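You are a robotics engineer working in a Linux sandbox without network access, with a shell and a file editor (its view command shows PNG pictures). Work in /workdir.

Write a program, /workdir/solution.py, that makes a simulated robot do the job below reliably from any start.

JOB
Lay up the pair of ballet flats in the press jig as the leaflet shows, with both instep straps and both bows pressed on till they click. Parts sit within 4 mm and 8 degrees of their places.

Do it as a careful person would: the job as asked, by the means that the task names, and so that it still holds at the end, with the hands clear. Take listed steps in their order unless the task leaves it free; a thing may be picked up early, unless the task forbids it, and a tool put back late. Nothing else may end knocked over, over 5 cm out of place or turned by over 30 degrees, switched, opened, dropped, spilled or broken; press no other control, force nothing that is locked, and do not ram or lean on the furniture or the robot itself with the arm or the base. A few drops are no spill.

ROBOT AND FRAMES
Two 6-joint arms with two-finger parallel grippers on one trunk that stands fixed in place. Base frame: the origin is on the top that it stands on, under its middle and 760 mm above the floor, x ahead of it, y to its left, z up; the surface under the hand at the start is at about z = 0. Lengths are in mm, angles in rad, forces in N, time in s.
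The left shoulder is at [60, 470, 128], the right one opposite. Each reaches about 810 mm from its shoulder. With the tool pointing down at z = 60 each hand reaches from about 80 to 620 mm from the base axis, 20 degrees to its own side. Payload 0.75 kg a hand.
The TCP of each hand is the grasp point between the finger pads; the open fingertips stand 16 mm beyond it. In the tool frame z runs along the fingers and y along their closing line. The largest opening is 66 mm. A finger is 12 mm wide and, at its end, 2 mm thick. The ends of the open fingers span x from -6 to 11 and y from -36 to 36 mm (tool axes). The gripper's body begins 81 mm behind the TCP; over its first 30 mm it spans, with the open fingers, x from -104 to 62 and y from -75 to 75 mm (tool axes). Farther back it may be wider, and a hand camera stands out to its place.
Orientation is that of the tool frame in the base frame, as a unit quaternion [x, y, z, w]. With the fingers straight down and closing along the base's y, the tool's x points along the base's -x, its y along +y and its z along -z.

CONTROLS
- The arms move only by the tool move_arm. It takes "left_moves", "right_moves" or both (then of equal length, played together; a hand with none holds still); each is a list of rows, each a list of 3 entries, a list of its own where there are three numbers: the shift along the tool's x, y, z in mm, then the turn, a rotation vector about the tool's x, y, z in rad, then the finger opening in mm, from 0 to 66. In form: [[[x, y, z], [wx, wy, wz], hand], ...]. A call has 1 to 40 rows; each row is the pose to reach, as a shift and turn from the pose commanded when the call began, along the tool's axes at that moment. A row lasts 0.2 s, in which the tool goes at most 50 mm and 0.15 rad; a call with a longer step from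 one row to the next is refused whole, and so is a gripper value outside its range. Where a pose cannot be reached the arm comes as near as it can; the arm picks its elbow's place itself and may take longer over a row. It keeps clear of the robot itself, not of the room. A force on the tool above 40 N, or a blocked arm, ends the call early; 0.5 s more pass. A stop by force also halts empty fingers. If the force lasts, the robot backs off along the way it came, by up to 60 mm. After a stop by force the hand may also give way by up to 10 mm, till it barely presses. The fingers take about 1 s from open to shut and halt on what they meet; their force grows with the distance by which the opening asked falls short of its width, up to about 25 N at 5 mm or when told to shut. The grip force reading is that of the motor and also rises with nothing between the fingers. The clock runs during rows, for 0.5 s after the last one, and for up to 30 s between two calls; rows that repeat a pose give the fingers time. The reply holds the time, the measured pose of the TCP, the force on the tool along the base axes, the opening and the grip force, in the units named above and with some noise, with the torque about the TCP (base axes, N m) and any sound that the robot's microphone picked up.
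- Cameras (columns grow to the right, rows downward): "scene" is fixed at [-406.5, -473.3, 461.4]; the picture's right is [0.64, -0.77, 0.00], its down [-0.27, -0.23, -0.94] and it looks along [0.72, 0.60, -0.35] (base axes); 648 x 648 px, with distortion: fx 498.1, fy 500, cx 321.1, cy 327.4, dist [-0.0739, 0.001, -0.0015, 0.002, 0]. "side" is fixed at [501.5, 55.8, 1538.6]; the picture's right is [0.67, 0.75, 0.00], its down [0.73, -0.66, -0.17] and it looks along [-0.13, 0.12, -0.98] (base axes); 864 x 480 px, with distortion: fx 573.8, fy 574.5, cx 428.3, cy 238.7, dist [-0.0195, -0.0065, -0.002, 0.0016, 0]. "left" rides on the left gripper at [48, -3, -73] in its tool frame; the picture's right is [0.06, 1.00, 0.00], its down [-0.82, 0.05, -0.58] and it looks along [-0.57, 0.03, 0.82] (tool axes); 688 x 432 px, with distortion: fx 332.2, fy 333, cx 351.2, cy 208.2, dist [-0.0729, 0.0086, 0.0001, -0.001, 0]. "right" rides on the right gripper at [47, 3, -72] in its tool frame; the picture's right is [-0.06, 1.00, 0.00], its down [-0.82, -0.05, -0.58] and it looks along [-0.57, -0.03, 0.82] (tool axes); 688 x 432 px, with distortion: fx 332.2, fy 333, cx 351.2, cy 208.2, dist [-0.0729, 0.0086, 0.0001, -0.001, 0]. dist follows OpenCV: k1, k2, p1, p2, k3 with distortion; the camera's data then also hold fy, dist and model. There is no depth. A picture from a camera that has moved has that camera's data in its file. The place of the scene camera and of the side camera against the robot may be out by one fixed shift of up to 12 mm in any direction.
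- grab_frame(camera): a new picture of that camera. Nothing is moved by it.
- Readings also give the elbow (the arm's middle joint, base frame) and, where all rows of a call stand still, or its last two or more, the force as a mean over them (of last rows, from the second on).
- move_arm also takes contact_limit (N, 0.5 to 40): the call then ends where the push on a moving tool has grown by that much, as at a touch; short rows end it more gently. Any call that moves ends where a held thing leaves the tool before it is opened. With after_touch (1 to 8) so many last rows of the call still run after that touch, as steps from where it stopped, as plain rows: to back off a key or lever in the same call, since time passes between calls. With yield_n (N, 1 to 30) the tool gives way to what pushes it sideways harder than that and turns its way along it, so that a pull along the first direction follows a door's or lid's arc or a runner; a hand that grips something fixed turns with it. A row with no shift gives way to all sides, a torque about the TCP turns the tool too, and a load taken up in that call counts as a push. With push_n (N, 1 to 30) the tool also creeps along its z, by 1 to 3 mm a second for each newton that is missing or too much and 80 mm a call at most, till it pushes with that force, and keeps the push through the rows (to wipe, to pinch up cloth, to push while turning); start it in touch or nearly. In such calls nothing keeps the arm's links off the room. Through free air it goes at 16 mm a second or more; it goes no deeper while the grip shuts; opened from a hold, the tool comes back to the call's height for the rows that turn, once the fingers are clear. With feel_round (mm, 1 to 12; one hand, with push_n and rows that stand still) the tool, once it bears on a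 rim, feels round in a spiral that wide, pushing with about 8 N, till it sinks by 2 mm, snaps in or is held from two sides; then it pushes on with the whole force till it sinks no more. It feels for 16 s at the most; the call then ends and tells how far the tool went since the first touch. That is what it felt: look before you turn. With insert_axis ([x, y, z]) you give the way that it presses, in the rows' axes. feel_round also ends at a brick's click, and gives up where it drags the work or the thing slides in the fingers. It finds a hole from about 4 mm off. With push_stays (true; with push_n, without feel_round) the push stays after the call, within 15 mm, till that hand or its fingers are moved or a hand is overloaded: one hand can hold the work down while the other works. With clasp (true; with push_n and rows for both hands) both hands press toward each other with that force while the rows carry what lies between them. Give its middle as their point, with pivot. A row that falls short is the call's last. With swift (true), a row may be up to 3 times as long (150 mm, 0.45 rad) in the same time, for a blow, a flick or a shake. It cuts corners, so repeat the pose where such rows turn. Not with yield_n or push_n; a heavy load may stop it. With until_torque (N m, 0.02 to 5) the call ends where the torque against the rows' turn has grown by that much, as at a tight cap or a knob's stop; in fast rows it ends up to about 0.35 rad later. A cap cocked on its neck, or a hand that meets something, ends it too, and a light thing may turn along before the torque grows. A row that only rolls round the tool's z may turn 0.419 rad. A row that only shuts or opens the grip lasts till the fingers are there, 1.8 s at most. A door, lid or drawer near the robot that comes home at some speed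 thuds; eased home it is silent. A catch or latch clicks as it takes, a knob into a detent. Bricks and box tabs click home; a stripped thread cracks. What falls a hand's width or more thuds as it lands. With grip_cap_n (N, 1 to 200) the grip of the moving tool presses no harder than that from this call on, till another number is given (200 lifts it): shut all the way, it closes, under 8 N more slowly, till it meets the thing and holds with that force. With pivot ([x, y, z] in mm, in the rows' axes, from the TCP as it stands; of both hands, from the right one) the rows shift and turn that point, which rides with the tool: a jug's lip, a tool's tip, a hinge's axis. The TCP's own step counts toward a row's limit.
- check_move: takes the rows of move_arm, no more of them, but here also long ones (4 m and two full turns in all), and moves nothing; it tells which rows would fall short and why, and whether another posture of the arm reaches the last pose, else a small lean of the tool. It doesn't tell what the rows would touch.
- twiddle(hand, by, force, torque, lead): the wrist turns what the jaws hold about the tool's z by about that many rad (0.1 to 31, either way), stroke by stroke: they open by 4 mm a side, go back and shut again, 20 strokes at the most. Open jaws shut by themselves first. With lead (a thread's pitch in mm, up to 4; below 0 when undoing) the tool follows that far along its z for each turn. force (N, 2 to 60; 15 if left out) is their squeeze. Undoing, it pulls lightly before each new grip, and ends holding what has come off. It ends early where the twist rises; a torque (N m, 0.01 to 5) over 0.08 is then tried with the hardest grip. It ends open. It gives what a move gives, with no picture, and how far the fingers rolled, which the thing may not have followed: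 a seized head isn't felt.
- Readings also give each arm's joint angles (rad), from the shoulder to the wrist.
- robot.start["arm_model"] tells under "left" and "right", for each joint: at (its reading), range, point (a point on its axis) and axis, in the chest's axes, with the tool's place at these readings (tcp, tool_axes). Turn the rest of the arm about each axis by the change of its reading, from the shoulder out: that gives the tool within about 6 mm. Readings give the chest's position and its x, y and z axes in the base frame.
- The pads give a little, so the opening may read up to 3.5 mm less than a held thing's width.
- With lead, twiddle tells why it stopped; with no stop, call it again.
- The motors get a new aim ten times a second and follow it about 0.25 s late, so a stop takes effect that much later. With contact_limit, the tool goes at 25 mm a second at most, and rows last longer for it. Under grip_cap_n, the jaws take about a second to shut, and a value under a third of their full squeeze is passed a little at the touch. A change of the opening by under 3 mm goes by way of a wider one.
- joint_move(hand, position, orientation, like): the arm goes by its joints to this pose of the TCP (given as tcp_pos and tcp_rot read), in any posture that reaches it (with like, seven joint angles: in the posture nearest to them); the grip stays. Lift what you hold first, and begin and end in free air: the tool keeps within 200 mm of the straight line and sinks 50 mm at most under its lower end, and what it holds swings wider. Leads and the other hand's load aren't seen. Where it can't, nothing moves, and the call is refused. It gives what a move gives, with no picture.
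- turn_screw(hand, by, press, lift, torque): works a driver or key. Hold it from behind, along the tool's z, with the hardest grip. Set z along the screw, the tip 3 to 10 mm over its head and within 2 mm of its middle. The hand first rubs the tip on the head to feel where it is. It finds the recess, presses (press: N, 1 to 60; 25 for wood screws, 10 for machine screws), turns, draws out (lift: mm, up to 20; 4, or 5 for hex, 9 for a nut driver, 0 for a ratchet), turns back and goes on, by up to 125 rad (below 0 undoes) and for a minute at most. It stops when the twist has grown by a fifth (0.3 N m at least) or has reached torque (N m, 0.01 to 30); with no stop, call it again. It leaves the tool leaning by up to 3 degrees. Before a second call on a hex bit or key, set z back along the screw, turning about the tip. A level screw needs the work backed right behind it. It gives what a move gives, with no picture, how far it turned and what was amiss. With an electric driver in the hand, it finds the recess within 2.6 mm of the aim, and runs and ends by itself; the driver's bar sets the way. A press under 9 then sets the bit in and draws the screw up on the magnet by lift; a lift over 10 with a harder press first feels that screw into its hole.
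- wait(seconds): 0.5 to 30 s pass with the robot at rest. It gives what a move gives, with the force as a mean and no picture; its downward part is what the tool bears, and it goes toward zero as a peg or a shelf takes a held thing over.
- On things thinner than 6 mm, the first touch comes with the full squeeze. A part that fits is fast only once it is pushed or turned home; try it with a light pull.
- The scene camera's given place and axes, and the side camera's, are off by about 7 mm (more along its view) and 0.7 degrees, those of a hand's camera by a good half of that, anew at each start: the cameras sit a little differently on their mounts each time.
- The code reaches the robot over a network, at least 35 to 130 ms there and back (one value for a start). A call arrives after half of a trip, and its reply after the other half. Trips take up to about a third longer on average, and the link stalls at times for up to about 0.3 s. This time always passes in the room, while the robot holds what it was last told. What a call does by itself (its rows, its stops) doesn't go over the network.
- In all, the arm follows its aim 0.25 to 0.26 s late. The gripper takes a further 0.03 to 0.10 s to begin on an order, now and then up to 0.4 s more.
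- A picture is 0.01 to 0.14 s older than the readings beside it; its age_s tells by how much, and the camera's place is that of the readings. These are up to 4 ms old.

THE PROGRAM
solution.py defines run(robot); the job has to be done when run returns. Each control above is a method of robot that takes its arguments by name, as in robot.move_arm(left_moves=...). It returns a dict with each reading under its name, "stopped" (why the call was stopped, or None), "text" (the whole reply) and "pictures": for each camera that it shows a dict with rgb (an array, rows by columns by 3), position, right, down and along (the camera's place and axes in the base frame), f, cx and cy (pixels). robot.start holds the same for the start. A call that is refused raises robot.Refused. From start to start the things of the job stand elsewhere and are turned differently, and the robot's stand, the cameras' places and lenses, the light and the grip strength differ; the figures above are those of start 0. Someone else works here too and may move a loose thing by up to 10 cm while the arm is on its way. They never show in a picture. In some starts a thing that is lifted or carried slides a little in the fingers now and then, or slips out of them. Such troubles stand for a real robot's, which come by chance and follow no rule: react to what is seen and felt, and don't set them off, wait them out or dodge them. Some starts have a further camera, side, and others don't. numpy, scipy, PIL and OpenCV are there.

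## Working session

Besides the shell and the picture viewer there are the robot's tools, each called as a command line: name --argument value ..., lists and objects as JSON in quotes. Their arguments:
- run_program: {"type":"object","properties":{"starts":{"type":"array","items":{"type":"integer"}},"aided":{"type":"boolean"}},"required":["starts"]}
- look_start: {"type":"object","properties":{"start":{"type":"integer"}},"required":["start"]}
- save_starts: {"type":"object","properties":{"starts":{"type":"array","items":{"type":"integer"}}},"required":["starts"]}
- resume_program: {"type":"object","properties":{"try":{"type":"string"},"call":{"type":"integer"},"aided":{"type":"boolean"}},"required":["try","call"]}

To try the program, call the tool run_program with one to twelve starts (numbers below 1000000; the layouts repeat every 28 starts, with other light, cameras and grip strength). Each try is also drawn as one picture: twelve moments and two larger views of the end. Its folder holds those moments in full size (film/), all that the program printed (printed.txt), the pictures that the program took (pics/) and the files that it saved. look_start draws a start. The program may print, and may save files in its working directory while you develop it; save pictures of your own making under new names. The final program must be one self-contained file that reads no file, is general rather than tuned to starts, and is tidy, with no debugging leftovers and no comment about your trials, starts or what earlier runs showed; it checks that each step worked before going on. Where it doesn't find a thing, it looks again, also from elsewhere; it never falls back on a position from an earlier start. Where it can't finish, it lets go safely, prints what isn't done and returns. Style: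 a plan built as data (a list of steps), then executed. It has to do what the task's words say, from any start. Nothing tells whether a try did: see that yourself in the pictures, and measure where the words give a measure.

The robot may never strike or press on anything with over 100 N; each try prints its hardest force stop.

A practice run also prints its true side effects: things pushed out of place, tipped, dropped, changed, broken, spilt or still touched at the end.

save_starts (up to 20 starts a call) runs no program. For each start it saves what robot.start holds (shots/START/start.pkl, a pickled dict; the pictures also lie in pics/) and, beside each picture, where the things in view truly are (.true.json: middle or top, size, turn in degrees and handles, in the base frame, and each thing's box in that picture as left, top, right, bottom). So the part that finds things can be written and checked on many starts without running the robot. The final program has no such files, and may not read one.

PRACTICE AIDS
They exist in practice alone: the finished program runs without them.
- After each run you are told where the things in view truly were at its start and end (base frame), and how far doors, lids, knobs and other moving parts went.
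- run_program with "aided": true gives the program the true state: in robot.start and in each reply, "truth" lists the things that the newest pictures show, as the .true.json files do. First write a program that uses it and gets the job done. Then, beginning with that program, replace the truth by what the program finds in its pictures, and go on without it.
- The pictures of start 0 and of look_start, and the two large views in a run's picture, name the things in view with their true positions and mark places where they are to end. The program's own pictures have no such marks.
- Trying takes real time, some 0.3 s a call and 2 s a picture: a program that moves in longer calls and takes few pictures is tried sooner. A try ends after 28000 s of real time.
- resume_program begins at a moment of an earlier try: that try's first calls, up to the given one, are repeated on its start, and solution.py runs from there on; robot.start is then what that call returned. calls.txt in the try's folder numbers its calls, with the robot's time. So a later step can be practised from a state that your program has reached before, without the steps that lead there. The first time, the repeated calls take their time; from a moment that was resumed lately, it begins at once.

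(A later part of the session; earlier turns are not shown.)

run_program --starts '[84,85,86,87,88,89]' --aided true

```text
start 84: the program ran to its end; ended at 3154 s after 2488 calls; force stops 0; side effects: none; picture: runs/036_start84/film.png
truly, at the start (base frame, mm): low heel middle [551.0, 501.0, 7.0], turned -50.0 degrees; left cup sole middle [294.0, 385.0, 7.0], turned -98.0 degrees; steel shank middle [382.0, 634.0, 17.0], turned -101.0 degrees; forefoot cushion middle [311.0, 648.0, 17.0], turned -101.0 degrees; left insole middle [304.0, 568.0, 17.0], turned -101.0 degrees; gel heel pad middle [250.0, 659.0, 18.0], turned -101.0 degrees; left pink upper middle [87.0, 245.0, 22.0], turned 167.0 degrees; low heel middle [318.0, -318.0, 7.0], turned 100.0 degrees; right cup sole middle [300.0, -53.0, 7.0], turned -89.0 degrees; steel shank middle [240.0, -230.0, 17.0], turned -90.0 degrees; forefoot cushion middle [313.0, -230.0, 17.0], turned -90.0 degrees; right insole middle [295.0, -150.0, 17.0], turned -90.0 degrees; gel heel pad middle [375.0, -230.0, 18.0], turned -90.0 degrees; right pink upper middle [287.0, 38.0, 22.0], turned -85.0 degrees; instep strap middle [471.0, 765.0, 15.0], turned 164.0 degrees; white bow middle [515.0, 594.0, 5.0], turned -63.0 degrees
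truly, at the end (base frame, mm): low heel middle [248.0, 252.0, 17.0], turned -90.0 degrees; left cup sole middle [319.0, 251.0, 25.0], turned -90.0 degrees; steel shank middle [300.0, 404.0, 2.0], turned 127.0 degrees; forefoot cushion middle [311.0, 648.0, 17.0], turned -101.0 degrees; left insole middle [304.0, 568.0, 17.0], turned -101.0 degrees; gel heel pad middle [250.0, 659.0, 18.0], turned -101.0 degrees; left pink upper middle [87.0, 245.0, 22.0], turned 167.0 degrees; low heel middle [248.0, 148.0, 17.0], turned -90.0 degrees; right cup sole middle [319.0, 147.0, 25.0], turned -90.0 degrees; steel shank middle [240.0, -230.0, 17.0], turned -90.0 degrees; forefoot cushion middle [313.0, -230.0, 17.0], turned -90.0 degrees; right insole middle [295.0, -150.0, 17.0], turned -90.0 degrees; gel heel pad middle [375.0, -230.0, 18.0], turned -90.0 degrees; right pink upper middle [287.0, 38.0, 22.0], turned -85.0 degrees; instep strap middle [471.0, 765.0, 15.0], turned 164.0 degrees; white bow middle [515.0, 594.0, 5.0], turned -63.0 degrees

start 85: the program ran to its end; ended at 701 s after 644 calls; force stops 0; side effects: none; picture: runs/036_start85/film.png
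truly, at the start (base frame, mm): low heel middle [488.0, 410.0, 7.0], turned -49.0 degrees; left cup sole middle [300.0, 352.0, 7.0], turned -92.0 degrees; steel shank middle [378.0, 525.0, 17.0], turned -87.0 degrees; forefoot cushion middle [305.0, 521.0, 17.0], turned -87.0 degrees; left insole middle [316.0, 442.0, 17.0], turned -87.0 degrees; gel heel pad middle [243.0, 519.0, 18.0], turned -87.0 degrees; left pink upper middle [289.0, 254.0, 22.0], turned -84.0 degrees; low heel middle [149.0, -142.0, 7.0], turned -14.0 degrees; right cup sole middle [307.0, -154.0, 7.0], turned -92.0 degrees; steel shank middle [259.0, -331.0, 17.0], turned -95.0 degrees; forefoot cushion middle [332.0, -337.0, 17.0], turned -95.0 degrees; right insole middle [321.0, -256.0, 17.0], turned -95.0 degrees; gel heel pad middle [393.0, -343.0, 18.0], turned -95.0 degrees; right pink upper middle [303.0, -68.0, 22.0], turned -92.0 degrees; instep strap middle [390.0, 604.0, 15.0], turned 64.0 degrees; white bow middle [457.0, 561.0, 5.0], turned -133.0 degrees
truly, at the end (base frame, mm): low heel middle [248.0, 152.0, 17.0], turned -89.0 degrees; left cup sole middle [319.0, 152.0, 25.0], turned -90.0 degrees; steel shank middle [301.0, 152.0, 23.0], turned -90.0 degrees; forefoot cushion middle [305.0, 521.0, 17.0], turned -87.0 degrees; left insole middle [316.0, 442.0, 17.0], turned -87.0 degrees; gel heel pad middle [243.0, 519.0, 18.0], turned -87.0 degrees; left pink upper middle [289.0, 253.0, 22.0], turned -85.0 degrees; low heel middle [248.0, 48.0, 17.0], turned -90.0 degrees; right cup sole middle [319.0, 48.0, 25.0], turned -90.0 degrees; steel shank middle [299.0, 48.0, 23.0], turned -91.0 degrees; forefoot cushion middle [332.0, -337.0, 17.0], turned -95.0 degrees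; right insole middle [321.0, -256.0, 17.0], turned -95.0 degrees; gel heel pad middle [393.0, -343.0, 18.0], turned -95.0 degrees; right pink upper middle [303.0, -67.0, 22.0], turned -92.0 degrees; instep strap middle [390.0, 604.0, 15.0], turned 64.0 degrees; white bow middle [457.0, 561.0, 5.0], turned -133.0 degrees

start 86: the program ran to its end; ended at 1316 s after 1108 calls; force stops 0; side effects: none; picture: runs/036_start86/film.png
truly, at the start (base frame, mm): low heel middle [322.0, 533.0, 7.0], turned 42.0 degrees; left cup sole middle [321.0, 182.0, 7.0], turned -132.0 degrees; steel shank middle [362.0, 407.0, 17.0], turned -93.0 degrees; forefoot cushion middle [289.0, 411.0, 17.0], turned -93.0 degrees; left insole middle [292.0, 331.0, 17.0], turned -93.0 degrees; gel heel pad middle [227.0, 415.0, 18.0], turned -93.0 degrees; left pink upper middle [103.0, 188.0, 22.0], turned 4.0 degrees; low heel middle [389.0, -185.0, 7.0], turned 93.0 degrees; right cup sole middle [211.0, -248.0, 7.0], turned -74.0 degrees; steel shank middle [226.0, -476.0, 17.0], turned -92.0 degrees; forefoot cushion middle [299.0, -478.0, 17.0], turned -92.0 degrees; right insole middle [283.0, -397.0, 17.0], turned -92.0 degrees; gel heel pad middle [361.0, -479.0, 18.0], turned -92.0 degrees; right pink upper middle [97.0, -37.0, 22.0], turned -4.0 degrees; instep strap middle [544.0, 347.0, 15.0], turned 31.0 degrees; white bow middle [466.0, 322.0, 5.0], turned -116.0 degrees
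truly, at the end (base frame, mm): low heel middle [248.0, 52.0, 17.0], turned -90.0 degrees; left cup sole middle [319.0, 51.0, 25.0], turned -90.0 degrees; steel shank middle [299.0, 52.0, 23.0], turned 91.0 degrees; forefoot cushion middle [289.0, 411.0, 17.0], turned -93.0 degrees; left insole middle [292.0, 331.0, 17.0], turned -93.0 degrees; gel heel pad middle [227.0, 415.0, 18.0], turned -93.0 degrees; left pink upper middle [103.0, 188.0, 22.0], turned 4.0 degrees; low heel middle [248.0, -52.0, 17.0], turned -91.0 degrees; right cup sole middle [319.0, -51.0, 25.0], turned -90.0 degrees; steel shank middle [300.0, -52.0, 23.0], turned 90.0 degrees; forefoot cushion middle [299.0, -478.0, 17.0], turned -92.0 degrees; right insole middle [283.0, -397.0, 17.0], turned -92.0 degrees; gel heel pad middle [361.0, -479.0, 18.0], turned -92.0 degrees; right pink upper middle [97.0, -37.0, 22.0], turned -4.0 degrees; instep strap middle [544.0, 347.0, 15.0], turned 31.0 degrees; white bow middle [466.0, 322.0, 5.0], turned -116.0 degrees

start 87: the program ran to its end; ended at 2387 s after 1918 calls; force stops 1, the hardest at 40 N; side effects: none; picture: runs/036_start87/film.png
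truly, at the start (base frame, mm): low heel middle [477.0, 513.0, 7.0], turned 29.0 degrees; left cup sole middle [300.0, 439.0, 7.0], turned -83.0 degrees; steel shank middle [387.0, 666.0, 17.0], turned -92.0 degrees; forefoot cushion middle [315.0, 669.0, 17.0], turned -92.0 degrees; left insole middle [319.0, 588.0, 17.0], turned -92.0 degrees; gel heel pad middle [253.0, 671.0, 18.0], turned -92.0 degrees; left pink upper middle [236.0, 342.0, 22.0], turned -89.0 degrees; low heel middle [122.0, -206.0, 7.0], turned 89.0 degrees; right cup sole middle [300.0, -53.0, 7.0], turned -89.0 degrees; steel shank middle [233.0, -229.0, 17.0], turned -92.0 degrees; forefoot cushion middle [306.0, -231.0, 17.0], turned -92.0 degrees; right insole middle [291.0, -150.0, 17.0], turned -92.0 degrees; gel heel pad middle [368.0, -233.0, 18.0], turned -92.0 degrees; right pink upper middle [303.0, 32.0, 22.0], turned -92.0 degrees; instep strap middle [161.0, 612.0, 15.0], turned 178.0 degrees; white bow middle [455.0, 637.0, 5.0], turned -98.0 degrees
truly, at the end (base frame, mm): low heel middle [249.0, 251.0, 17.0], turned -90.0 degrees; left cup sole middle [320.0, 251.0, 25.0], turned -90.0 degrees; steel shank middle [301.0, 250.0, 23.0], turned -90.0 degrees; forefoot cushion middle [314.0, 669.0, 17.0], turned -93.0 degrees; left insole middle [319.0, 588.0, 17.0], turned -93.0 degrees; gel heel pad middle [253.0, 671.0, 18.0], turned -93.0 degrees; left pink upper middle [236.0, 342.0, 22.0], turned -89.0 degrees; low heel middle [248.0, 148.0, 17.0], turned -89.0 degrees; right cup sole middle [319.0, 148.0, 25.0], turned -90.0 degrees; steel shank middle [299.0, 147.0, 23.0], turned 90.0 degrees; forefoot cushion middle [306.0, -231.0, 17.0], turned -92.0 degrees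; right insole middle [291.0, -150.0, 17.0], turned -92.0 degrees; gel heel pad middle [368.0, -233.0, 18.0], turned -92.0 degrees; right pink upper middle [303.0, 32.0, 22.0], turned -92.0 degrees; instep strap middle [161.0, 612.0, 15.0], turned 178.0 degrees; white bow middle [455.0, 637.0, 5.0], turned -98.0 degrees

start 88: the program ran to its end; ended at 1708 s after 1431 calls; force stops 0; side effects: none; picture: runs/036_start88/film.png
truly, at the start (base frame, mm): low heel middle [322.0, 163.0, 7.0], turned 146.0 degrees; left cup sole middle [300.0, 254.0, 7.0], turned -88.0 degrees; steel shank middle [360.0, 430.0, 17.0], turned -90.0 degrees; forefoot cushion middle [287.0, 430.0, 17.0], turned -90.0 degrees; left insole middle [295.0, 350.0, 17.0], turned -90.0 degrees; gel heel pad middle [225.0, 430.0, 18.0], turned -90.0 degrees; left pink upper middle [142.0, 47.0, 22.0], turned -152.0 degrees; low heel middle [541.0, -336.0, 7.0], turned -38.0 degrees; right cup sole middle [205.0, -252.0, 7.0], turned -91.0 degrees; steel shank middle [241.0, -447.0, 17.0], turned -92.0 degrees; forefoot cushion middle [314.0, -450.0, 17.0], turned -92.0 degrees; right insole middle [299.0, -370.0, 17.0], turned -92.0 degrees; gel heel pad middle [376.0, -452.0, 18.0], turned -92.0 degrees; right pink upper middle [305.0, -164.0, 22.0], turned -94.0 degrees; instep strap middle [537.0, 453.0, 15.0], turned -65.0 degrees; white bow middle [537.0, 374.0, 5.0], turned -69.0 degrees
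truly, at the end (base frame, mm): low heel middle [248.0, 52.0, 17.0], turned -90.0 degrees; left cup sole middle [319.0, 52.0, 25.0], turned -90.0 degrees; steel shank middle [300.0, 51.0, 23.0], turned 91.0 degrees; forefoot cushion middle [287.0, 430.0, 17.0], turned -90.0 degrees; left insole middle [295.0, 350.0, 17.0], turned -90.0 degrees; gel heel pad middle [225.0, 430.0, 18.0], turned -90.0 degrees; left pink upper middle [142.0, 47.0, 22.0], turned -152.0 degrees; low heel middle [248.0, -52.0, 17.0], turned -89.0 degrees; right cup sole middle [319.0, -52.0, 25.0], turned -90.0 degrees; steel shank middle [300.0, -52.0, 23.0], turned 90.0 degrees; forefoot cushion middle [314.0, -450.0, 17.0], turned -92.0 degrees; right insole middle [299.0, -370.0, 17.0], turned -92.0 degrees; gel heel pad middle [376.0, -452.0, 18.0], turned -92.0 degrees; right pink upper middle [305.0, -164.0, 22.0], turned -94.0 degrees; instep strap middle [537.0, 453.0, 15.0], turned -65.0 degrees; white bow middle [537.0, 374.0, 5.0], turned -69.0 degrees

start 89: the program ran to its end; ended at 2619 s after 2115 calls; force stops 0; side effects: none; picture: runs/036_start89/film.png
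truly, at the start (base frame, mm): low heel middle [602.0, 676.0, 7.0], turned 172.0 degrees; left cup sole middle [61.0, 674.0, 7.0], turned -7.0 degrees; steel shank middle [367.0, 633.0, 17.0], turned -96.0 degrees; forefoot cushion middle [294.0, 641.0, 17.0], turned -96.0 degrees; left insole middle [294.0, 560.0, 17.0], turned -96.0 degrees; gel heel pad middle [233.0, 647.0, 18.0], turned -96.0 degrees; left pink upper middle [325.0, 448.0, 22.0], turned -89.0 degrees; low heel middle [102.0, -193.0, 7.0], turned 159.0 degrees; right cup sole middle [238.0, -69.0, 7.0], turned -88.0 degrees; steel shank middle [248.0, -267.0, 17.0], turned -102.0 degrees; forefoot cushion middle [320.0, -282.0, 17.0], turned -102.0 degrees; right insole middle [318.0, -200.0, 17.0], turned -102.0 degrees; gel heel pad middle [381.0, -295.0, 18.0], turned -102.0 degrees; right pink upper middle [126.0, 144.0, 22.0], turned 11.0 degrees; instep strap middle [531.0, 540.0, 15.0], turned 63.0 degrees; white bow middle [434.0, 520.0, 5.0], turned -87.0 degrees
truly, at the end (base frame, mm): low heel middle [248.0, 252.0, 17.0], turned -90.0 degrees; left cup sole middle [319.0, 252.0, 25.0], turned -90.0 degrees; steel shank middle [259.0, -17.0, 2.0], turned 155.0 degrees; forefoot cushion middle [294.0, 641.0, 17.0], turned -96.0 degrees; left insole middle [294.0, 560.0, 17.0], turned -96.0 degrees; gel heel pad middle [233.0, 647.0, 18.0], turned -96.0 degrees; left pink upper middle [325.0, 448.0, 22.0], turned -89.0 degrees; low heel middle [248.0, 148.0, 17.0], turned -90.0 degrees; right cup sole middle [320.0, 147.0, 25.0], turned -90.0 degrees; steel shank middle [248.0, -267.0, 17.0], turned -102.0 degrees; forefoot cushion middle [320.0, -282.0, 17.0], turned -102.0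 degrees; right insole middle [318.0, -200.0, 17.0], turned -102.0 degrees; gel heel pad middle [381.0, -295.0, 18.0], turned -102.0 degrees; right pink upper middle [126.0, 144.0, 22.0], turned 11.0 degrees; instep strap middle [531.0, 540.0, 15.0], turned 63.0 degrees; white bow middle [434.0, 520.0, 5.0], turned -87.0 degrees
```

```bash
cd /workdir; for s in 84 89 87; do echo "=== $s"; grep -E "^STEP|^lay|RELAY|SEARCH|LOST|sits|NOT DONE|!!|REFUSED" runs/036_start$s/log.txt | cut -c1-190 | awk '/STEP shank/{f=1} f' | head -60; done
```

```text
=== 84
STEP shank 1 call 516 real 506 cpu 82
   RELAY shank+1 top(0, 180) [376.6 635.6  14.9] yaw 169 lean 0 q0.97
   REFUSED 530 joint_move it found no way there; nothing moved
   LOST shank [268. 399.  27.]
   SEARCH shank 4 views cpu 3: shank+1 top() [286.9 412.7   1.9] yaw -141 lean 0 q0.84 TRUE [293.0, 412.0, 2.0] 218.0 tilt 180
   LOST shank [287. 413.   1.]
lay left shank: the shank lies upside down
   RELAY shank+1 top(0, 180) [293.5 412.1   1.7] yaw 38 lean 0 q0.75
lay left shank: the fingers shut to 0 mm on the shank
   RELAY shank+1 top(0, 180) [290.5 414.7   4.8] yaw 38 lean 0 q0.75
lay left shank: the fingers shut to 0 mm on the shank
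   RELAY shank+1 top(0, 180) [292.1 402.1   9. ] yaw 37 lean 1 q0.75
lay left shank: the fingers shut to 0 mm on the shank
   LOST shank [293. 403.   8.]
   REFUSED 914 joint_move it found no way there; nothing moved
   REFUSED 918 joint_move it found no way there; nothing moved
   REFUSED 923 joint_move it found no way there; nothing moved
   REFUSED 927 joint_move it found no way there; nothing moved
   REFUSED 932 joint_move it found no way there; nothing moved
   REFUSED 936 joint_move it found no way there; nothing moved
   SEARCH shank 133 views cpu 100: TRUE [300.0, 404.0, 2.0] 217.0 tilt 180
   REFUSED 1176 joint_move it found no way there; nothing moved
   REFUSED 1180 joint_move it found no way there; nothing moved
   REFUSED 1185 joint_move it found no way there; nothing moved
   REFUSED 1189 joint_move it found no way there; nothing moved
   REFUSED 1213 joint_move it found no way there; nothing moved
   REFUSED 1216 joint_move it found no way there; nothing moved
   SEARCH shank 95 views cpu 74: shank+1 top() [307.1 168.6  12. ] yaw 0 lean 42 q0.97 TRUE [300.0, 404.0, 2.0] 217.0 tilt 180
   RELAY shank+1 top() [307.1 168.6  12. ] yaw 0 lean 42 q0.97
lay left shank: the fingers do not get down round the shank
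   RELAY shank+1 top() [307.3 167.6  10.7] yaw 0 lean 42 q0.97
   LOST shank [307. 169.  10.]
lay left shank: the shank is not where it was
   REFUSED 1565 joint_move it found no way there; nothing moved
   REFUSED 1569 joint_move it found no way there; nothing moved
   REFUSED 1574 joint_move it found no way there; nothing moved
   REFUSED 1578 joint_move it found no way there; nothing moved
   REFUSED 1879 joint_move it found no way there; nothing moved
   REFUSED 1883 joint_move it found no way there; nothing moved
   REFUSED 1888 joint_move it found no way there; nothing moved
   REFUSED 1892 joint_move it found no way there; nothing moved
   REFUSED 1897 joint_move it found no way there; nothing moved
   REFUSED 1901 joint_move it found no way there; nothing moved
   SEARCH shank 130 views cpu 99: TRUE [300.0, 404.0, 2.0] 217.0 tilt 180
   SEARCH shank 160 views cpu 129: shank+1 top() [331.3 178.8  21.3] yaw 16 lean 24 q0.63 TRUE [300.0, 404.0, 2.0] 217.0 tilt 180
   RELAY shank+1 top() [331.3 178.8  21.3] yaw 16 lean 24 q0.63
lay left shank: the fingers do not get down round the shank
STEP withdraw: 0 call 2487 real 2210 cpu 499
NOT DONE lay left shank; lay right shank
=== 89
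STEP shank 1 call 435 real 426 cpu 70
   RELAY shank+1 top(0, 180) [370.1 628.8  14.7] yaw -6 lean 0 q0.94
   LOST shank [249. -42.  27.]
   SEARCH shank 7 views cpu 5: shank+1 top() [260.5 -21.8   1.6] yaw -115 lean 0 q0.77 TRUE [259.0, -17.0, 2.0] 245.0 tilt 180
   LOST shank [260. -21.   0.]
lay left shank: the shank lies upside down
   RELAY shank+1 top(0, 180) [258.5 -24.1   1.6] yaw 65 lean 0 q0.77
lay left shank: the fingers do not get down round the shank
   RELAY shank+1 top(0, 180) [260.9 -19.    2.5] yaw 66 lean 1 q0.77
lay left shank: the fingers shut to 0 mm on the shank
   RELAY shank+1 top(0, 180) [266.9  -5.6   6.3] yaw 65 lean 0 q0.77
lay left shank: the fingers do not get down round the shank
   LOST shank [261. -18.   6.]
   REFUSED 903 joint_move it found no way there; nothing moved
   REFUSED 907 joint_move it found no way there; nothing moved
   REFUSED 912 joint_move it found no way there; nothing moved
   REFUSED 916 joint_move it found no way there; nothing moved
   REFUSED 1075 joint_move it found no way there; nothing moved
   REFUSED 1079 joint_move it found no way there; nothing moved
   REFUSED 1084 joint_move it found no way there; nothing moved
   REFUSED 1088 joint_move it found no way there; nothing moved
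   REFUSED 1093 joint_move it found no way there; nothing moved
   REFUSED 1097 joint_move it found no way there; nothing moved
   SEARCH shank 146 views cpu 124: TRUE [259.0, -17.0, 2.0] 245.0 tilt 180
   REFUSED 1433 joint_move it found no way there; nothing moved
   REFUSED 1437 joint_move it found no way there; nothing moved
   REFUSED 1442 joint_move it found no way there; nothing moved
   REFUSED 1446 joint_move it found no way there; nothing moved
   REFUSED 1451 joint_move it found no way there; nothing moved
   REFUSED 1455 joint_move it found no way there; nothing moved
   SEARCH shank 152 views cpu 121: shank+1 top() [444.1 122.6  -5.2] yaw 90 lean 14 q0.68 TRUE [259.0, -17.0, 2.0] 245.0 tilt 180
   RELAY shank+1 top() [444.1 122.6  -5.2] yaw 90 lean 14 q0.68
lay left shank: the fingers do not get down round the shank
   RELAY shank+1 top() [436.6 125.5  -3.3] yaw 91 lean 13 q0.68
   LOST shank [436. 126.  -5.]
lay left shank: the shank is not where it was
   SEARCH shank 123 views cpu 106: shank+1 top() [601.4  -1.8   1.5] yaw 179 lean 0 q0.54 TRUE [259.0, -17.0, 2.0] 245.0 tilt 180
STEP check:sole 1 call 2101 real 1873 cpu 438
   sits sole True 2 0.4 0.7 TRUE [319.0, 252.0, 25.0] 0.0 tilt 0
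STEP check:sole -1 call 2108 real 1878 cpu 438
   sits sole True 2 2.7 0.2 TRUE [320.0, 147.0, 25.0] 0.0 tilt 0
STEP withdraw: 0 call 2114 real 1882 cpu 439
NOT DONE lay left shank; lay right shank
=== 87
STEP shank 1 call 569 real 516 cpu 86
   RELAY shank+1 top(0, 180) [390.2 658.5  14.7] yaw 177 lean 0 q0.96
   LOST shank [ 68. 240.  27.]
   REFUSED 878 joint_move it found no way there; nothing moved
   REFUSED 882 joint_move it found no way there; nothing moved
   SEARCH shank 129 views cpu 101: shank+1 top() [ 89.4 239.9   1.7] yaw -180 lean 0 q0.70 TRUE [92.0, 244.0, 2.0] 181.0 tilt 180
   LOST shank [ 89. 240.   0.]
lay left shank: the shank lies upside down
   RELAY shank+1 top(0, 180) [ 89.5 240.4   1.5] yaw 0 lean 0 q0.94
   !! 1076 joint_move ['stopped (left hand): the force on the tool passed its limit at 40 N (the readings are from after the stop); the commanded pose is now the measured one']
lay left shank: a move was stopped (stopped (left hand): the force on the tool passed its limit at 40 N (the readings are from after the stop); the commanded pose is now the measured one)
   RELAY shank+1 top(0, 180) [ 87.6 241.5   3.4] yaw -0 lean 1 q0.94
   REFUSED 1097 joint_move it found no way there; nothing moved
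   LOST shank [ 68. 240.  27.]
   SEARCH shank 4 views cpu 3: shank+1 top() [ 87.6 239.2   1.1] yaw 179 lean 0 q0.82 TRUE [90.0, 243.0, 2.0] 180.0 tilt 0
   sits shank True 2 1.0 -0.1 TRUE [301.0, 250.0, 23.0] 0.0 tilt 0
STEP shank -1 call 1185 real 1053 cpu 197
   RELAY shank+1 top(0, 180) [ 226.8 -233.    14.6] yaw -2 lean 0 q0.98
   REFUSED 1199 joint_move it found no way there; nothing moved
   LOST shank [  72. -240.   27.]
   REFUSED 1549 joint_move it found no way there; nothing moved
   REFUSED 1553 joint_move it found no way there; nothing moved
   REFUSED 1726 joint_move it found no way there; nothing moved
   REFUSED 1730 joint_move it found no way there; nothing moved
   SEARCH shank 142 views cpu 107: shank+1 top() [  50.6 -241.     1.4] yaw -0 lean 0 q0.66 TRUE [55.0, -237.0, 2.0] 0.0 tilt 180
   RELAY shank+1 top() [  50.6 -241.     1.4] yaw -0 lean 0 q0.66
   LOST shank [  51. -241.   -0.]
lay right shank: the shank lies upside down
   RELAY shank+1 top(0, 180) [  49.6 -240.6    1.5] yaw 180 lean 0 q0.98
   REFUSED 1765 joint_move it found no way there; nothing moved
   LOST shank [  72. -240.   27.]
   SEARCH shank 4 views cpu 3: shank+1 top() [  50.7 -239.4    0.9] yaw 180 lean 0 q0.90 TRUE [55.0, -236.0, 2.0] 180.0 tilt 0
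   RELAY shank+1 top() [  50.7 -239.4    0.9] yaw 180 lean 0 q0.90
   sits shank True 3 1.0 -0.4 TRUE [299.0, 147.0, 23.0] 180.0 tilt 0
STEP withdraw: 0 call 1917 real 1626 cpu 315
```

```bash
cd /workdir && awk '/STEP shank 1/{f=1} f' runs/036_start84/log.txt | cut -c1-200 | sed -n 18,75p; cat t49.py
```

```text
     c547 open 21 -> 21.4 moved [-0.8  0.1 -1.2] F3
     c549 l rise   tip [266.8 398.9  58.7] off [-1.  -0.2 -2.4] dq [ 0  9  2  0 -2 -2] F-4 w21.4
     c550 open 66 -> 65.8 moved [0.  0.  0.9] F-5
   LOST shank [268. 399.  27.]
     strays 1 shank+1 top() [286.9 412.4   2.3] yaw -141 lean 8 q0.97; shank+1 top() [221.8 300.6   8.2] yaw -179 lean 3 q0.85; shank+1 top(0, 35) [462.2 734.5  17.1] yaw 95 lean 3 q0.65; shank+1 top(
   pic105 c553 search<search tray:0.89/118/1/1 jig:0.72/111/1/1 sole:0.90/67/1/1 insole:0.96/169/3/3 cushion:0.95/76/6/6
   pic106 c556 look_closely<looks_round sole:0.89/86/0/0 sole:0.80/47/1/1
   pic107 c559 look_closely<looks_round insole:0.85/92/0/0 tray:0.96/100/0/0 bow:0.95/50/1/1
     strays 3 shank+1 top() [286.8 413.7   3.4] yaw -142 lean 12 q0.89; shank+1 top() [286.  414.1   3.4] yaw -141 lean 12 q0.88; shank+1 top() [287.6 411.8   3.4] yaw -142 lean 12 q0.88; shank+1 top(
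   pic108 c562 look_closely<looks_round jig:0.79/107/1/1 sole:0.92/90/1/1 sole:0.85/83/1/1 upper:0.67/89/0/0
   SEARCH shank 4 views cpu 3: shank+1 top() [286.9 412.7   1.9] yaw -141 lean 0 q0.84 TRUE [293.0, 412.0, 2.0] 218.0 tilt 180
     hold left cost 0.4 [0.0, 0.0, -0.2, 1.0, 0.0, 11.4, 12.0] lean 0
   LOST shank [287. 413.   1.]
lay left shank: the shank lies upside down
   pic109 c565 make_out<reach_for tray:0.96/98/0/0 insole:0.92/79/0/0 bow:0.84/52/0/0 shank:0.73/98/9/9
     c567 l rise   tip [267.8 396.9  96.9] off [ 0.2 -0.7  0.6] dq [ 5  0 -2 -3  2  7] F-5 w65.8
   RELAY shank+1 top(0, 180) [293.5 412.1   1.7] yaw 38 lean 0 q0.75
     hold left cost 31.7 [0.0, 0.0, -0.6, 2.4, 0.0, 11.4, 12.0] lean 42
   pic110 c570 make_out<reach_for sole:0.95/105/0/0 shank:0.77/111/8/14
     c573 approach off [0.7 0.6 0.2] yaw -1.4 trim [-1  2 -4 -2  0  1] F3
   pic111 c574 make_out<reach_for shank:0.67/164/8/8
     c575 open 23 -> 23.8 moved [-0.8 -0.4 -2. ] F1
     c578 approach off [-0.4  0.5 -0.1] yaw -0.1 trim [ 0  2 -4 -4  0  1] F3
     c579 l lower  tip [290.5 413.4   6.7] off [-0.  -1.3 -0.1] dq [ 1 -3  4  6 -5 -2] F3 w23.8
     c580 open 0 -> 0.0 moved [-0.4 -0.2 -0.1] F4
     c581 open 23 -> 22.9 moved [-0.6  0.3 -0.1] F3
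lay left shank: the fingers shut to 0 mm on the shank
     c583 l rise   tip [289.8 413.4  40.6] off [ 0.6 -0.3 -1. ] dq [ 2  4 -2  0 -2  4] F-5 w23.1
     c584 open 66 -> 65.9 moved [0.4 0.3 1.5] F-3
   RELAY shank+1 top(0, 180) [290.5 414.7   4.8] yaw 38 lean 0 q0.75
     hold left cost 35.6 [0.0, 0.0, -1.8, 2.4, 0.0, 11.4, 12.0] lean 36
   pic112 c587 make_out<reach_for insole:0.98/134/0/0 tray:0.90/66/0/0 shank:0.81/111/7/23
     c590 approach off [ 0.1 -0.1 -0.2] yaw -2.7 trim [-3  0 -2  2 -4 -7] F4
   pic113 c591 make_out<reach_for shank:0.74/166/5/5
     c592 open 23 -> 24.0 moved [-0.5 -0.7 -0.9] F0
     c595 approach off [-0.5 -0.2 -0.1] yaw 9.9 trim [-3 -1 -2  5 -3 -4] F3
     c596 l lower  tip [292.1 401.8   9.7] off [ 0.  -0.3  0.2] dq [ 5  3 -1 -3  5  9] F3 w24.0
     c597 open 0 -> 0.0 moved [-0.2  0.1 -0.7] F3
     c598 open 23 -> 23.1 moved [-0.2  0.3 -0.2] F1
lay left shank: the fingers shut to 0 mm on the shank
     c600 l rise   tip [292.9 400.2  44.7] off [ 0.7 -1.3  0.9] dq [ 2  0 -5  1  2 -1] F-5 w23.1
     c601 open 66 -> 65.9 moved [-0.3 -0.4  0.9] F-4
   RELAY shank+1 top(0, 180) [292.1 402.1   9. ] yaw 37 lean 1 q0.75
     hold left cost 37.2 [0.0, 0.0, -1.8, 2.4, 0.0, 11.4, 12.0] lean 42
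   pic114 c604 make_out<reach_for insole:0.98/172/0/0 tray:0.83/83/0/0 shank:0.90/105/4/4
     c607 approach off [ 0.4 -0.9 -0.4] yaw 0.7 trim [-2  0 -1  0 -6  0] F2
   pic115 c608 make_out<reach_for shank:0.74/156/4/11
     c609 open 23 -> 23.8 moved [-0.5  0.1 -0.9] F2
     c610 l lower  tip [293.  402.3  11.6] off [ 0.4 -0.7  0.8] dq [ 3  0 -3  2  5  4] F3 w23.8
     c611 l lower  tip [293.3 402.5  10.5] off [ 0.6 -0.4  0.5] dq [-1 -1 -2  0  1  1] F4 w23.8
     c612 open 0 -> 0.1 moved [-0.4  0.5 -0.4] F3
     c613 open 23 -> 22.8 moved [-0.2  0.3 -0.3] F1
lay left shank: the fingers shut to 0 mm on the shank
     c615 l rise   tip [293.3 402.7  45.1] off [ 0.6 -0.7  0.4] dq [-1  1 -4  2  1  3] F-5 w22.8
     c616 open 66 -> 65.8 moved [ 0.5 -0.2  1.1] F-3
   LOST shank [293. 403.   8.]
     strays 1 shank+1 top() [293.9 404.1   1.2] yaw -142 lean 8 q0.94; shank+1 top(35, 0) [341.8 524.8   7.6] yaw 168 lean 17 q0.68; shank+1 top() [226.4 301.2   8. ] yaw -179 lean 1 q0.65; shank+1 to
   pic116 c619 search<search jig:0.67/98/1/1 tray:0.83/127/1/1 sole:0.89/76/0/0 insole:0.98/142/2/2 sole:0.87/62/0/0
# crops round the fitted shank: python3 t49.py kind "[(run,[pics])]"
from rp import *
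kind=sys.argv[1];ims=[]
for run,pics in eval(sys.argv[2]):
    d=rundir(run);C=pickle.load(open(d+'/calls.pkl','rb'));R={r['n']:r for r in pickle.load(open(d+'/records.pkl','rb'))}
    for n in pics:
        r=R[n];e=C['log'][r['call']-1]
        P=Picture(decode(e[2])['pictures'][e[1]['camera']],r['cast'])
        it=max((i for i in r['items'] if i['kind']==kind),key=lambda i:i['n'])
        pts=P.pixels(carry(it['T'],points_of(kind,it['side'],it['topple'])));c=pts.mean(0);h=max(np.ptp(pts,axis=0))*.65
        k=220/h;M=np.array([[-k,0,220+k*c[0]],[0,-k,220+k*c[1]]])
        im=cv2.warpAffine(np.clip(P.rgb[...,::-1],0,255).astype(np.uint8),M,(440,440),flags=cv2.INTER_CUBIC)
        for u in pts@M[:,:2].T+M[:,2]: cv2.circle(im,(int(u[0]),int(u[1])),2,(0,255,0),-1)
        cv2.putText(im,f'{run} {n}',(3,15),0,.5,(0,255,255),1);ims.append(im)
while len(ims)%4: ims.append(0*ims[0])
cv2.imwrite('v/a.png',np.vstack([np.hstack(ims[i:i+4]) for i in range(0,len(ims),4)]))
```

```bash
cd /workdir && cat src/e_picture.py
```

```text
# ---------------------------------------------------------------- pictures and their edges

# The outline of the finger on the tool's +y side as its camera sees it, with the gripper shut, and what it hides.
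FINGER_OUTLINE = np.array([(-25.9, 6.65, -50), (-2.04, -0.13, 15.23), (7.99, 0.17, 16.18), (16.46, 22.22, -29)])
FINGER_COVER = (np.vstack([(-29.6, 7.7, -60), FINGER_OUTLINE[1:], (-26, 60, -50)]),
                np.array([(24.7, 5, -45.3), (24.7, 120, -45.3), (-26, 120, -56), (-26, 6, -56)]))


def finger_points(points, opening):
    points = points + [0, opening / 2, 0]
    return points, points * [1, -1, 1]


def given_pose(data):
    axes = Rotation.from_matrix(np.array([data["right"], data["down"], data["along"]]).T)
    return pose(data["position"], axes.as_matrix())


class Picture:
    """A hand camera's picture, balanced so that the bench is a plain grey."""

    def __init__(self, data, cast=None):
        self.matrix = np.array([[data["f"], 0, data["cx"]], [0, data.get("fy", data["f"]), data["cy"]], [0, 0, 1]])
        self.dist = np.array(data.get("dist", np.zeros(5)), float)
        self.focal = data["f"]
        self.size = np.array(data["rgb"].shape[1::-1])
        self.bench = self.bench_colour(data["rgb"])
        cast = self.bench if cast is None else cast
        self.rgb = np.asarray(data["rgb"], np.float32) * np.float32(cast.mean() / cast)
        self.clear = np.ones(self.rgb.shape[:2], np.uint8)

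    @staticmethod
    def bench_colour(rgb):
        pixels = rgb[:rgb.shape[0] * 2 // 3:4, ::4].reshape(-1, 3).astype(float)
        plain = (np.abs(tint(pixels)) < 0.22).all(1) & (pixels.min(1) > 70) & (pixels.max(1) < 250)
        return np.median(pixels[plain], 0) if plain.sum() > 50 else np.full(3, 150.0)

    def hide_fingers(self, mount, opening):
        for corners in FINGER_COVER:
            border = np.linspace(corners, np.roll(corners, -1, 0), 12, axis=1).reshape(-1, 3)
            for points in finger_points(border, opening):
                cv2.fillPoly(self.clear, [self.pixels(carry(inv(mount), points)).round().astype(np.int32)], 0)
        self.clear = cv2.erode(self.clear, np.ones((7, 7)), borderValue=0)

    def pixels(self, points):
        """Where points, given in the camera's frame, show."""
        depth = np.maximum(points[..., 2], 1e-3)
        x, y = np.clip(points[..., 0] / depth, -1.6, 1.6), np.clip(points[..., 1] / depth, -1.6, 1.6)
        k1, k2, p1, p2, k3 = self.dist.tolist()
        (fx, _, cx), (_, fy, cy), _ = self.matrix.tolist()
        r2 = x * x + y * y
        radial = 1 + r2 * (k1 + r2 * (k2 + r2 * k3)) + 2 * (p1 * y + p2 * x)
        return np.stack([(x * radial + p2 * r2) * fx + cx, (y * radial + p1 * r2) * fy + cy], -1)

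    def rays(self, pixels):
        xy = cv2.undistortPoints(np.asarray(pixels, float).reshape(-1, 1, 2), self.matrix, self.dist)[:, 0]
        return np.c_[xy, np.ones(len(xy))]

    def sample(self, layer, points, method=cv2.INTER_NEAREST):
        """The values of a layer of the picture at these points; 0 outside of it."""
        shape = points.shape[:-1]
        if not points.size:
            return np.zeros(shape + layer.shape[2:], layer.dtype)
        uv = self.pixels(points).astype(np.float32).reshape(shape[0], -1, 2)
        return cv2.remap(layer, uv, None, method).reshape(shape + layer.shape[2:])

    def shows(self, points):
        return self.sample(self.clear, points) > 0

    def colours(self, points):
        return self.sample(self.rgb, points, cv2.INTER_LINEAR)

    def layer(self, material):
        """From 0 to 1: how much each pixel looks like the material."""
        number, rgb = MATERIAL_NUMBER[material], cv2.blur(self.rgb, (2, 2))
        levels = np.linspace(-1.5, 1.5, 301)
        table = np.float32(likeness(np.stack(np.meshgrid(levels, levels), -1), number, 0.45))
        alike = cv2.remap(table, (tint(rgb) + 1.5) * 100, None, cv2.INTER_NEAREST)
        brightness, slack = MATERIALS[material][3:]
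        off = (np.log((rgb[..., 0] + rgb[..., 1] + rgb[..., 2] + 24) / float(self.bench.sum() + 24)) - brightness) / slack
        return np.minimum(1.6 * alike * np.exp(-0.125 * (off * off) ** 2), 1) * self.clear

    def oddness(self):
        """From 0 to 1: how much each pixel stands out from what lies round it."""
        rgb = np.uint8(np.clip(cv2.blur(self.rgb, (2, 2)) + 8, 0, 255))
        return np.minimum(np.abs(np.log(np.float32(rgb) / cv2.medianBlur(rgb, 61))).max(2) / 0.22, 1)


def tint(rgb):
    """Red and blue against green, as logarithms: nearly the same in light and shade."""
    return np.log((rgb[..., ::2] + 8) / (rgb[..., 1:2] + 8))


def likeness(tints, materials, slack=1.0):
    """From 0 to 1: how well tints fit the materials with these numbers."""
    centre, spread = MATERIAL_TABLE[materials, :2], slack * MATERIAL_TABLE[materials, 2:3]
    hue = unit(centre)
    off = tints - centre
    along = (off * hue).sum(-1, keepdims=True)
    looser = spread + 0.3 * slack * np.linalg.norm(centre, axis=-1, keepdims=True)
    return np.exp(-0.5 * ((((off - along * hue) / spread) ** 2).sum(-1) + ((along / looser) ** 2)[..., 0]))


def cast_rays(pieces, rays):
    """The depth and the material that each ray meets first among meshes, each given with its points in view."""
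    depth, material = np.full(len(rays), np.inf), np.full(len(rays), MATERIAL_NUMBER["bench"])
    for mesh, points in pieces:
        xy = points[:, :2] / np.maximum(points[:, 2:], 1e-3)
        near = np.flatnonzero(((rays[:, :2] >= xy.min(0)) & (rays[:, :2] <= xy.max(0))).all(1))
        if not len(near):
            continue
        a, b, c = points[mesh.faces].transpose(1, 0, 2)
        sides = np.stack([np.cross(a, b), np.cross(b, c), np.cross(c, a)])
        volume = (sides[0] * c).sum(1)
        shares = np.float32(rays[near]) @ np.float32(sides * np.sign(volume)[:, None]).transpose(0, 2, 1)
        ray, face = np.nonzero(shares.min(0) > 0)
        reach = np.abs(volume[face]) / shares[:, ray, face].sum(0)
        order = np.argsort(-reach)
        order = order[reach[order] < depth[near[ray[order]]]]
        depth[near[ray[order]]] = reach[order]
        material[near[ray[order]]] = np.where(volume[face[order]] < 0, MATERIAL_NUMBER[mesh.material], MATERIAL_NUMBER[mesh.back])
    return depth, material


def pieces_of(meshes, T):
    return [(mesh, carry(T, mesh.points)) for mesh in meshes]


class Marks:
    """Points on a thing's outlines, in its own frame, with the materials inside and outside of each."""

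    def __init__(self, points, tangents, inner, outer):
        self.points, self.tangents, self.inner, self.outer = points, tangents, inner, outer

    @classmethod
    def in_sight(cls, picture, meshes, T, others, most=260):
        """The marks of meshes at the pose T in the camera's frame that neither they nor the other pieces hide."""
        own, rows = pieces_of(meshes, T), []
        for mesh, points in (piece for piece in own if piece[0].marks):
            a, b, c = points[mesh.faces].transpose(1, 0, 2)
            facing = ((np.cross(a, b) * c).sum(1) < 0)[mesh.edge_faces]
            outline = (facing[:, 0] != facing[:, 1]) | (mesh.edge_faces[:, 0] == mesh.edge_faces[:, 1])
            edges = outline & (points[mesh.edges][..., 2] > 10).all(1)
            rows.append(points[np.c_[mesh.edges, mesh.edge_third][edges]])
        start, end, third = np.vstack(rows).transpose(1, 0, 2)
        lengths = np.linalg.norm(end / end[:, 2:] - start / start[:, 2:], axis=1) * picture.focal
        total = np.r_[0, np.cumsum(np.minimum(lengths, 600))]
        stations = np.arange(1.0, total[-1], np.clip(total[-1] / most, 2.5, 8))
        k = np.searchsorted(total, stations, side="right") - 1
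        points = start[k] + ((stations - total[k]) / np.diff(total)[k])[:, None] * (end - start)[k]
        shown = picture.shows(points)
        points, k = points[shown], k[shown]
        tangents = unit(end - start)[k]
        tangents *= np.where((np.cross(points, tangents) * third[k]).sum(1) > 0, -1, 1)[:, None]
        rays, normals = rays_and_normals(points, tangents)
        depth, material = cast_rays(own + others, np.vstack([rays + normals * k / picture.focal for k in (-0.05, -1.5, 1.5)]))
        depth, material = depth.reshape(3, -1), material.reshape(3, -1)
        keep = (depth[0] > points[:, 2] - 2.0) & (material[1] != material[2])
        keep &= np.isin(material[1], [MATERIAL_NUMBER[mesh.material] for mesh in meshes])
        keep &= (material[2] != MATERIAL_NUMBER["lining"]) | (material[1] != MATERIAL_NUMBER["pink"])
        return cls(carry(inv(T), points[keep]), tangents[keep] @ T[:3, :3], material[1, keep], material[2, keep])

    @classmethod
    def of_fingers(cls, opening):
        shares = (np.linspace(0.1, 0.97, 30), np.linspace(0.15, 0.85, 8), np.linspace(0.03, 0.75, 24))
        sides = np.diff(FINGER_OUTLINE, axis=0)
        points = np.vstack([corner + share[:, None] * side for corner, side, share in zip(FINGER_OUTLINE, sides, shares)])
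        tangents = np.repeat(unit(sides), [len(share) for share in shares], axis=0)
        count = 2 * len(points)
        return cls(np.vstack(finger_points(points, opening)), np.vstack([-tangents, tangents * [1, -1, 1]]),
                   np.full(count, MATERIAL_NUMBER["finger"]), np.full(count, MATERIAL_NUMBER["bench"]))

    def slopes(self, picture, T):
        """By how many pixels each mark moves outwards for a step of the thing in its own frame."""
        points = carry(T, self.points)
        _, normals = rays_and_normals(points, self.tangents @ T[:3, :3].T)
        pull = np.c_[normals[:, :2], -(normals * points).sum(1) / points[:, 2]] * picture.focal / points[:, 2:] @ T[:3, :3]
        return np.c_[pull, np.cross(self.points, pull)]

    def strengths(self, picture, T, reach):
        """How much each pixel across the marks looks like their edge, and where exactly such an edge would lie."""
        rays, normals = rays_and_normals(carry(T, self.points), self.tangents @ T[:3, :3].T)
        along = np.c_[-normals[:, 1], normals[:, 0], normals[:, 2]] / picture.focal
        line = rays[:, None] + normals[:, None] * np.arange(-reach - 3, reach + 4)[None, :, None] / picture.focal
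        profile = sum(picture.colours(line + along[:, None] * k) for k in (-1.2, 0, 1.2)) / 3
        slope = (profile[:, 2:] - profile[:, :-2]) / 2
        size, tints = np.linalg.norm(slope, axis=2), tint(profile)
        own, distinct = likeness(tints, self.inner[:, None]), 1 - likeness(MATERIAL_TABLE[self.outer, :2], self.inner)[:, None]
        fit = (0.15 + own[:, 1:-5]) * (0.5 + likeness(tints[:, 5:-1], self.outer[:, None])) / 1.72
        fit *= 1 - 0.85 * distinct ** 2 * own[:, 6:]
        brighter = (MATERIAL_TABLE[self.outer, 3] - MATERIAL_TABLE[self.inner, 3])[:, None]
        fit *= np.where((np.abs(brighter) > 0.33) & (slope[:, 2:-2].sum(2) * brighter < 0), 0.15 + 0.7 * distinct ** 4, 1.0)
        low, middle, high = size[:, 1:-3], size[:, 2:-2], size[:, 3:-1]
        fit *= (middle >= low) & (middle > high) & (middle > 2.5) & picture.shows(line[:, 3:-3])
        offsets = np.arange(-reach, reach + 1) + 0.5 * (low - high) / np.minimum(low - 2 * middle + high, -1e-6)
        return np.minimum(fit * middle / (middle + 12) / 0.35, 1.5), offsets

    def edges(self, picture, T, reach):
        """For each mark how many pixels outwards its likeliest edge lies, and a weight from 0 to 1."""
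        strength, offsets = self.strengths(picture, T, reach)
        best = (strength * np.exp(-0.5 * (np.arange(-reach, reach + 1) / (0.8 * reach)) ** 2)).argmax(1)
        index = np.arange(len(best))
        weight = np.minimum(strength[index, best], 1)
        return np.where(weight > 0, offsets[index, best], 0), weight


def rays_and_normals(points, tangents):
    return points / points[:, 2:], np.c_[unit(np.cross(points, tangents)[:, :2]), np.zeros(len(points))]


def settle_on_edges(slopes, offsets, weights, prior, before, softness):
    """The step that lays marks on their edges, given the step already taken from a prior; and the marks' weights."""
    step = np.zeros(6)
    for _ in range(4):
        robust = weights / (1 + ((offsets - slopes @ step) / softness) ** 2) ** 2
        step = np.linalg.solve(slopes.T @ (slopes * robust[:, None]) + prior, slopes.T @ (robust * offsets) - prior @ before)
        softness = max(0.8 * softness, 1.0)
    return step, robust


def fit_mount(views, mount):
    """Where the camera truly sits in the tool's frame, from pictures of the fingers at several openings."""
    prior, found = np.diag(np.repeat([5.0, 0.012], 3) ** -2.0), []
    for shift in itertools.product((-9, -4.5, 0, 4.5, 9), repeat=3):
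        T = inv(mount) @ pose(shift)
        for reach, trust in ((24, 20), (12, 4), (6, 0.2), (3, 0.2), (3, 0.2)):
            parts = [(marks.slopes(picture, T), *marks.edges(picture, T, reach)) for picture, marks in views]
            slopes, offsets, weights = (np.concatenate(part) for part in zip(*parts))
            step, robust = settle_on_edges(slopes, offsets, weights, trust * prior, pose_step(mount @ T), reach)
            T = T @ step_pose(step)
        found.append((robust.mean(), inv(T)))
    return max(found, key=lambda entry: entry[0])[1]


class Fit:
    """A thing's pose in a picture, found by its edges near an expected pose that has the given covariance."""

    def __init__(self, picture, meshes, expected, covariance, others, dice):
        self.pose, self.quality, self.weakest, self.count = expected, 0.0, 0.0, 0
        prior = np.linalg.inv(covariance)
        marks = Marks.in_sight(picture, meshes, expected, others)
        if len(marks.points) < 12:
            return
        slopes = marks.slopes(picture, expected)
        doubt = np.sqrt(np.percentile(((slopes @ covariance) * slopes).sum(1), 90))
        if doubt > 1.0:
            self.pose = expected @ step_pose(self.search(picture, marks, slopes, covariance, doubt, dice))
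        for reach, anew in ((4, doubt > 1.0), (3, doubt > 4.0), (2, False)):
            if anew:
                marks = Marks.in_sight(picture, meshes, self.pose, others)
                if len(marks.points) < 12:
                    return
            slopes, (offsets, weights) = marks.slopes(picture, self.pose), marks.edges(picture, self.pose, reach)
            step, robust = settle_on_edges(slopes, offsets, weights, prior, pose_step(inv(expected) @ self.pose), 0.6 * reach)
            self.pose = self.pose @ step_pose(step)
        left = offsets - slopes @ step
        self.marks, self.count = marks, len(left)
        slack = np.hypot(0.85, 0.18 * picture.focal / carry(self.pose, marks.points)[:, 2])
        shown = np.minimum(weights / 0.4, 1) * np.exp(-0.5 * (left / slack) ** 2)
        facing = (unit(slopes[:, :2]) @ circle(1, steps=12).T) ** 6
        self.quality = shown.mean()
        self.weakest = ((shown @ facing + 0.5 * self.quality) / (facing.sum(0) + 0.5)).min()
        self.information = slopes.T @ (slopes * robust[:, None])
        self.pull = slopes.T @ (robust * left)

    def search(self, picture, marks, slopes, covariance, doubt, dice):
        """The best of many steps, drawn ever closer round the best ones so far."""
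        reach = int(min(3 * doubt + 3, 60))
        strength = np.float32(marks.strengths(picture, self.pose, reach)[0])
        every = max(len(slopes) // 120, 1)
        strength, scaled = strength[::every], slopes[::every] @ np.linalg.cholesky(covariance)
        rows, best, blur = np.arange(len(scaled)), np.zeros((1, 6)), max(doubt / 3, 1.0)
        for turn in range(4 + int(np.log2(blur) * 2)):
            layer = gaussian_filter1d(maximum_filter1d(strength, 2 * int(blur / 2) + 1, axis=1), blur, axis=1, mode="constant")
            layer /= np.percentile(layer.max(1), 75) + 1e-6
            shape = np.linalg.inv(np.eye(6) + (turn > 0) * scaled.T @ scaled / len(scaled) / blur ** 2 / 2)
            tries = best[dice.integers(len(best), size=900)] + dice.normal(size=(900, 6)) @ np.linalg.cholesky(shape).T
            tries[:len(best)], tries[-1] = best, 0
            place = np.clip(np.rint(tries @ scaled.T).astype(int) + reach, 0, 2 * reach)
            score = layer[rows, place].mean(1) - 0.004 * (tries ** 2).sum(1)
            best, blur = tries[np.argsort(-score)[:max(40 >> turn, 6)]], max(0.65 * blur, 0.8)
        return np.linalg.cholesky(covariance) @ best[0]
```

```bash
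cd /workdir && python3 t49.py shank "[('036_start84',[109,110,111,112,113,114,115])]"
```

```text
(no output)
```

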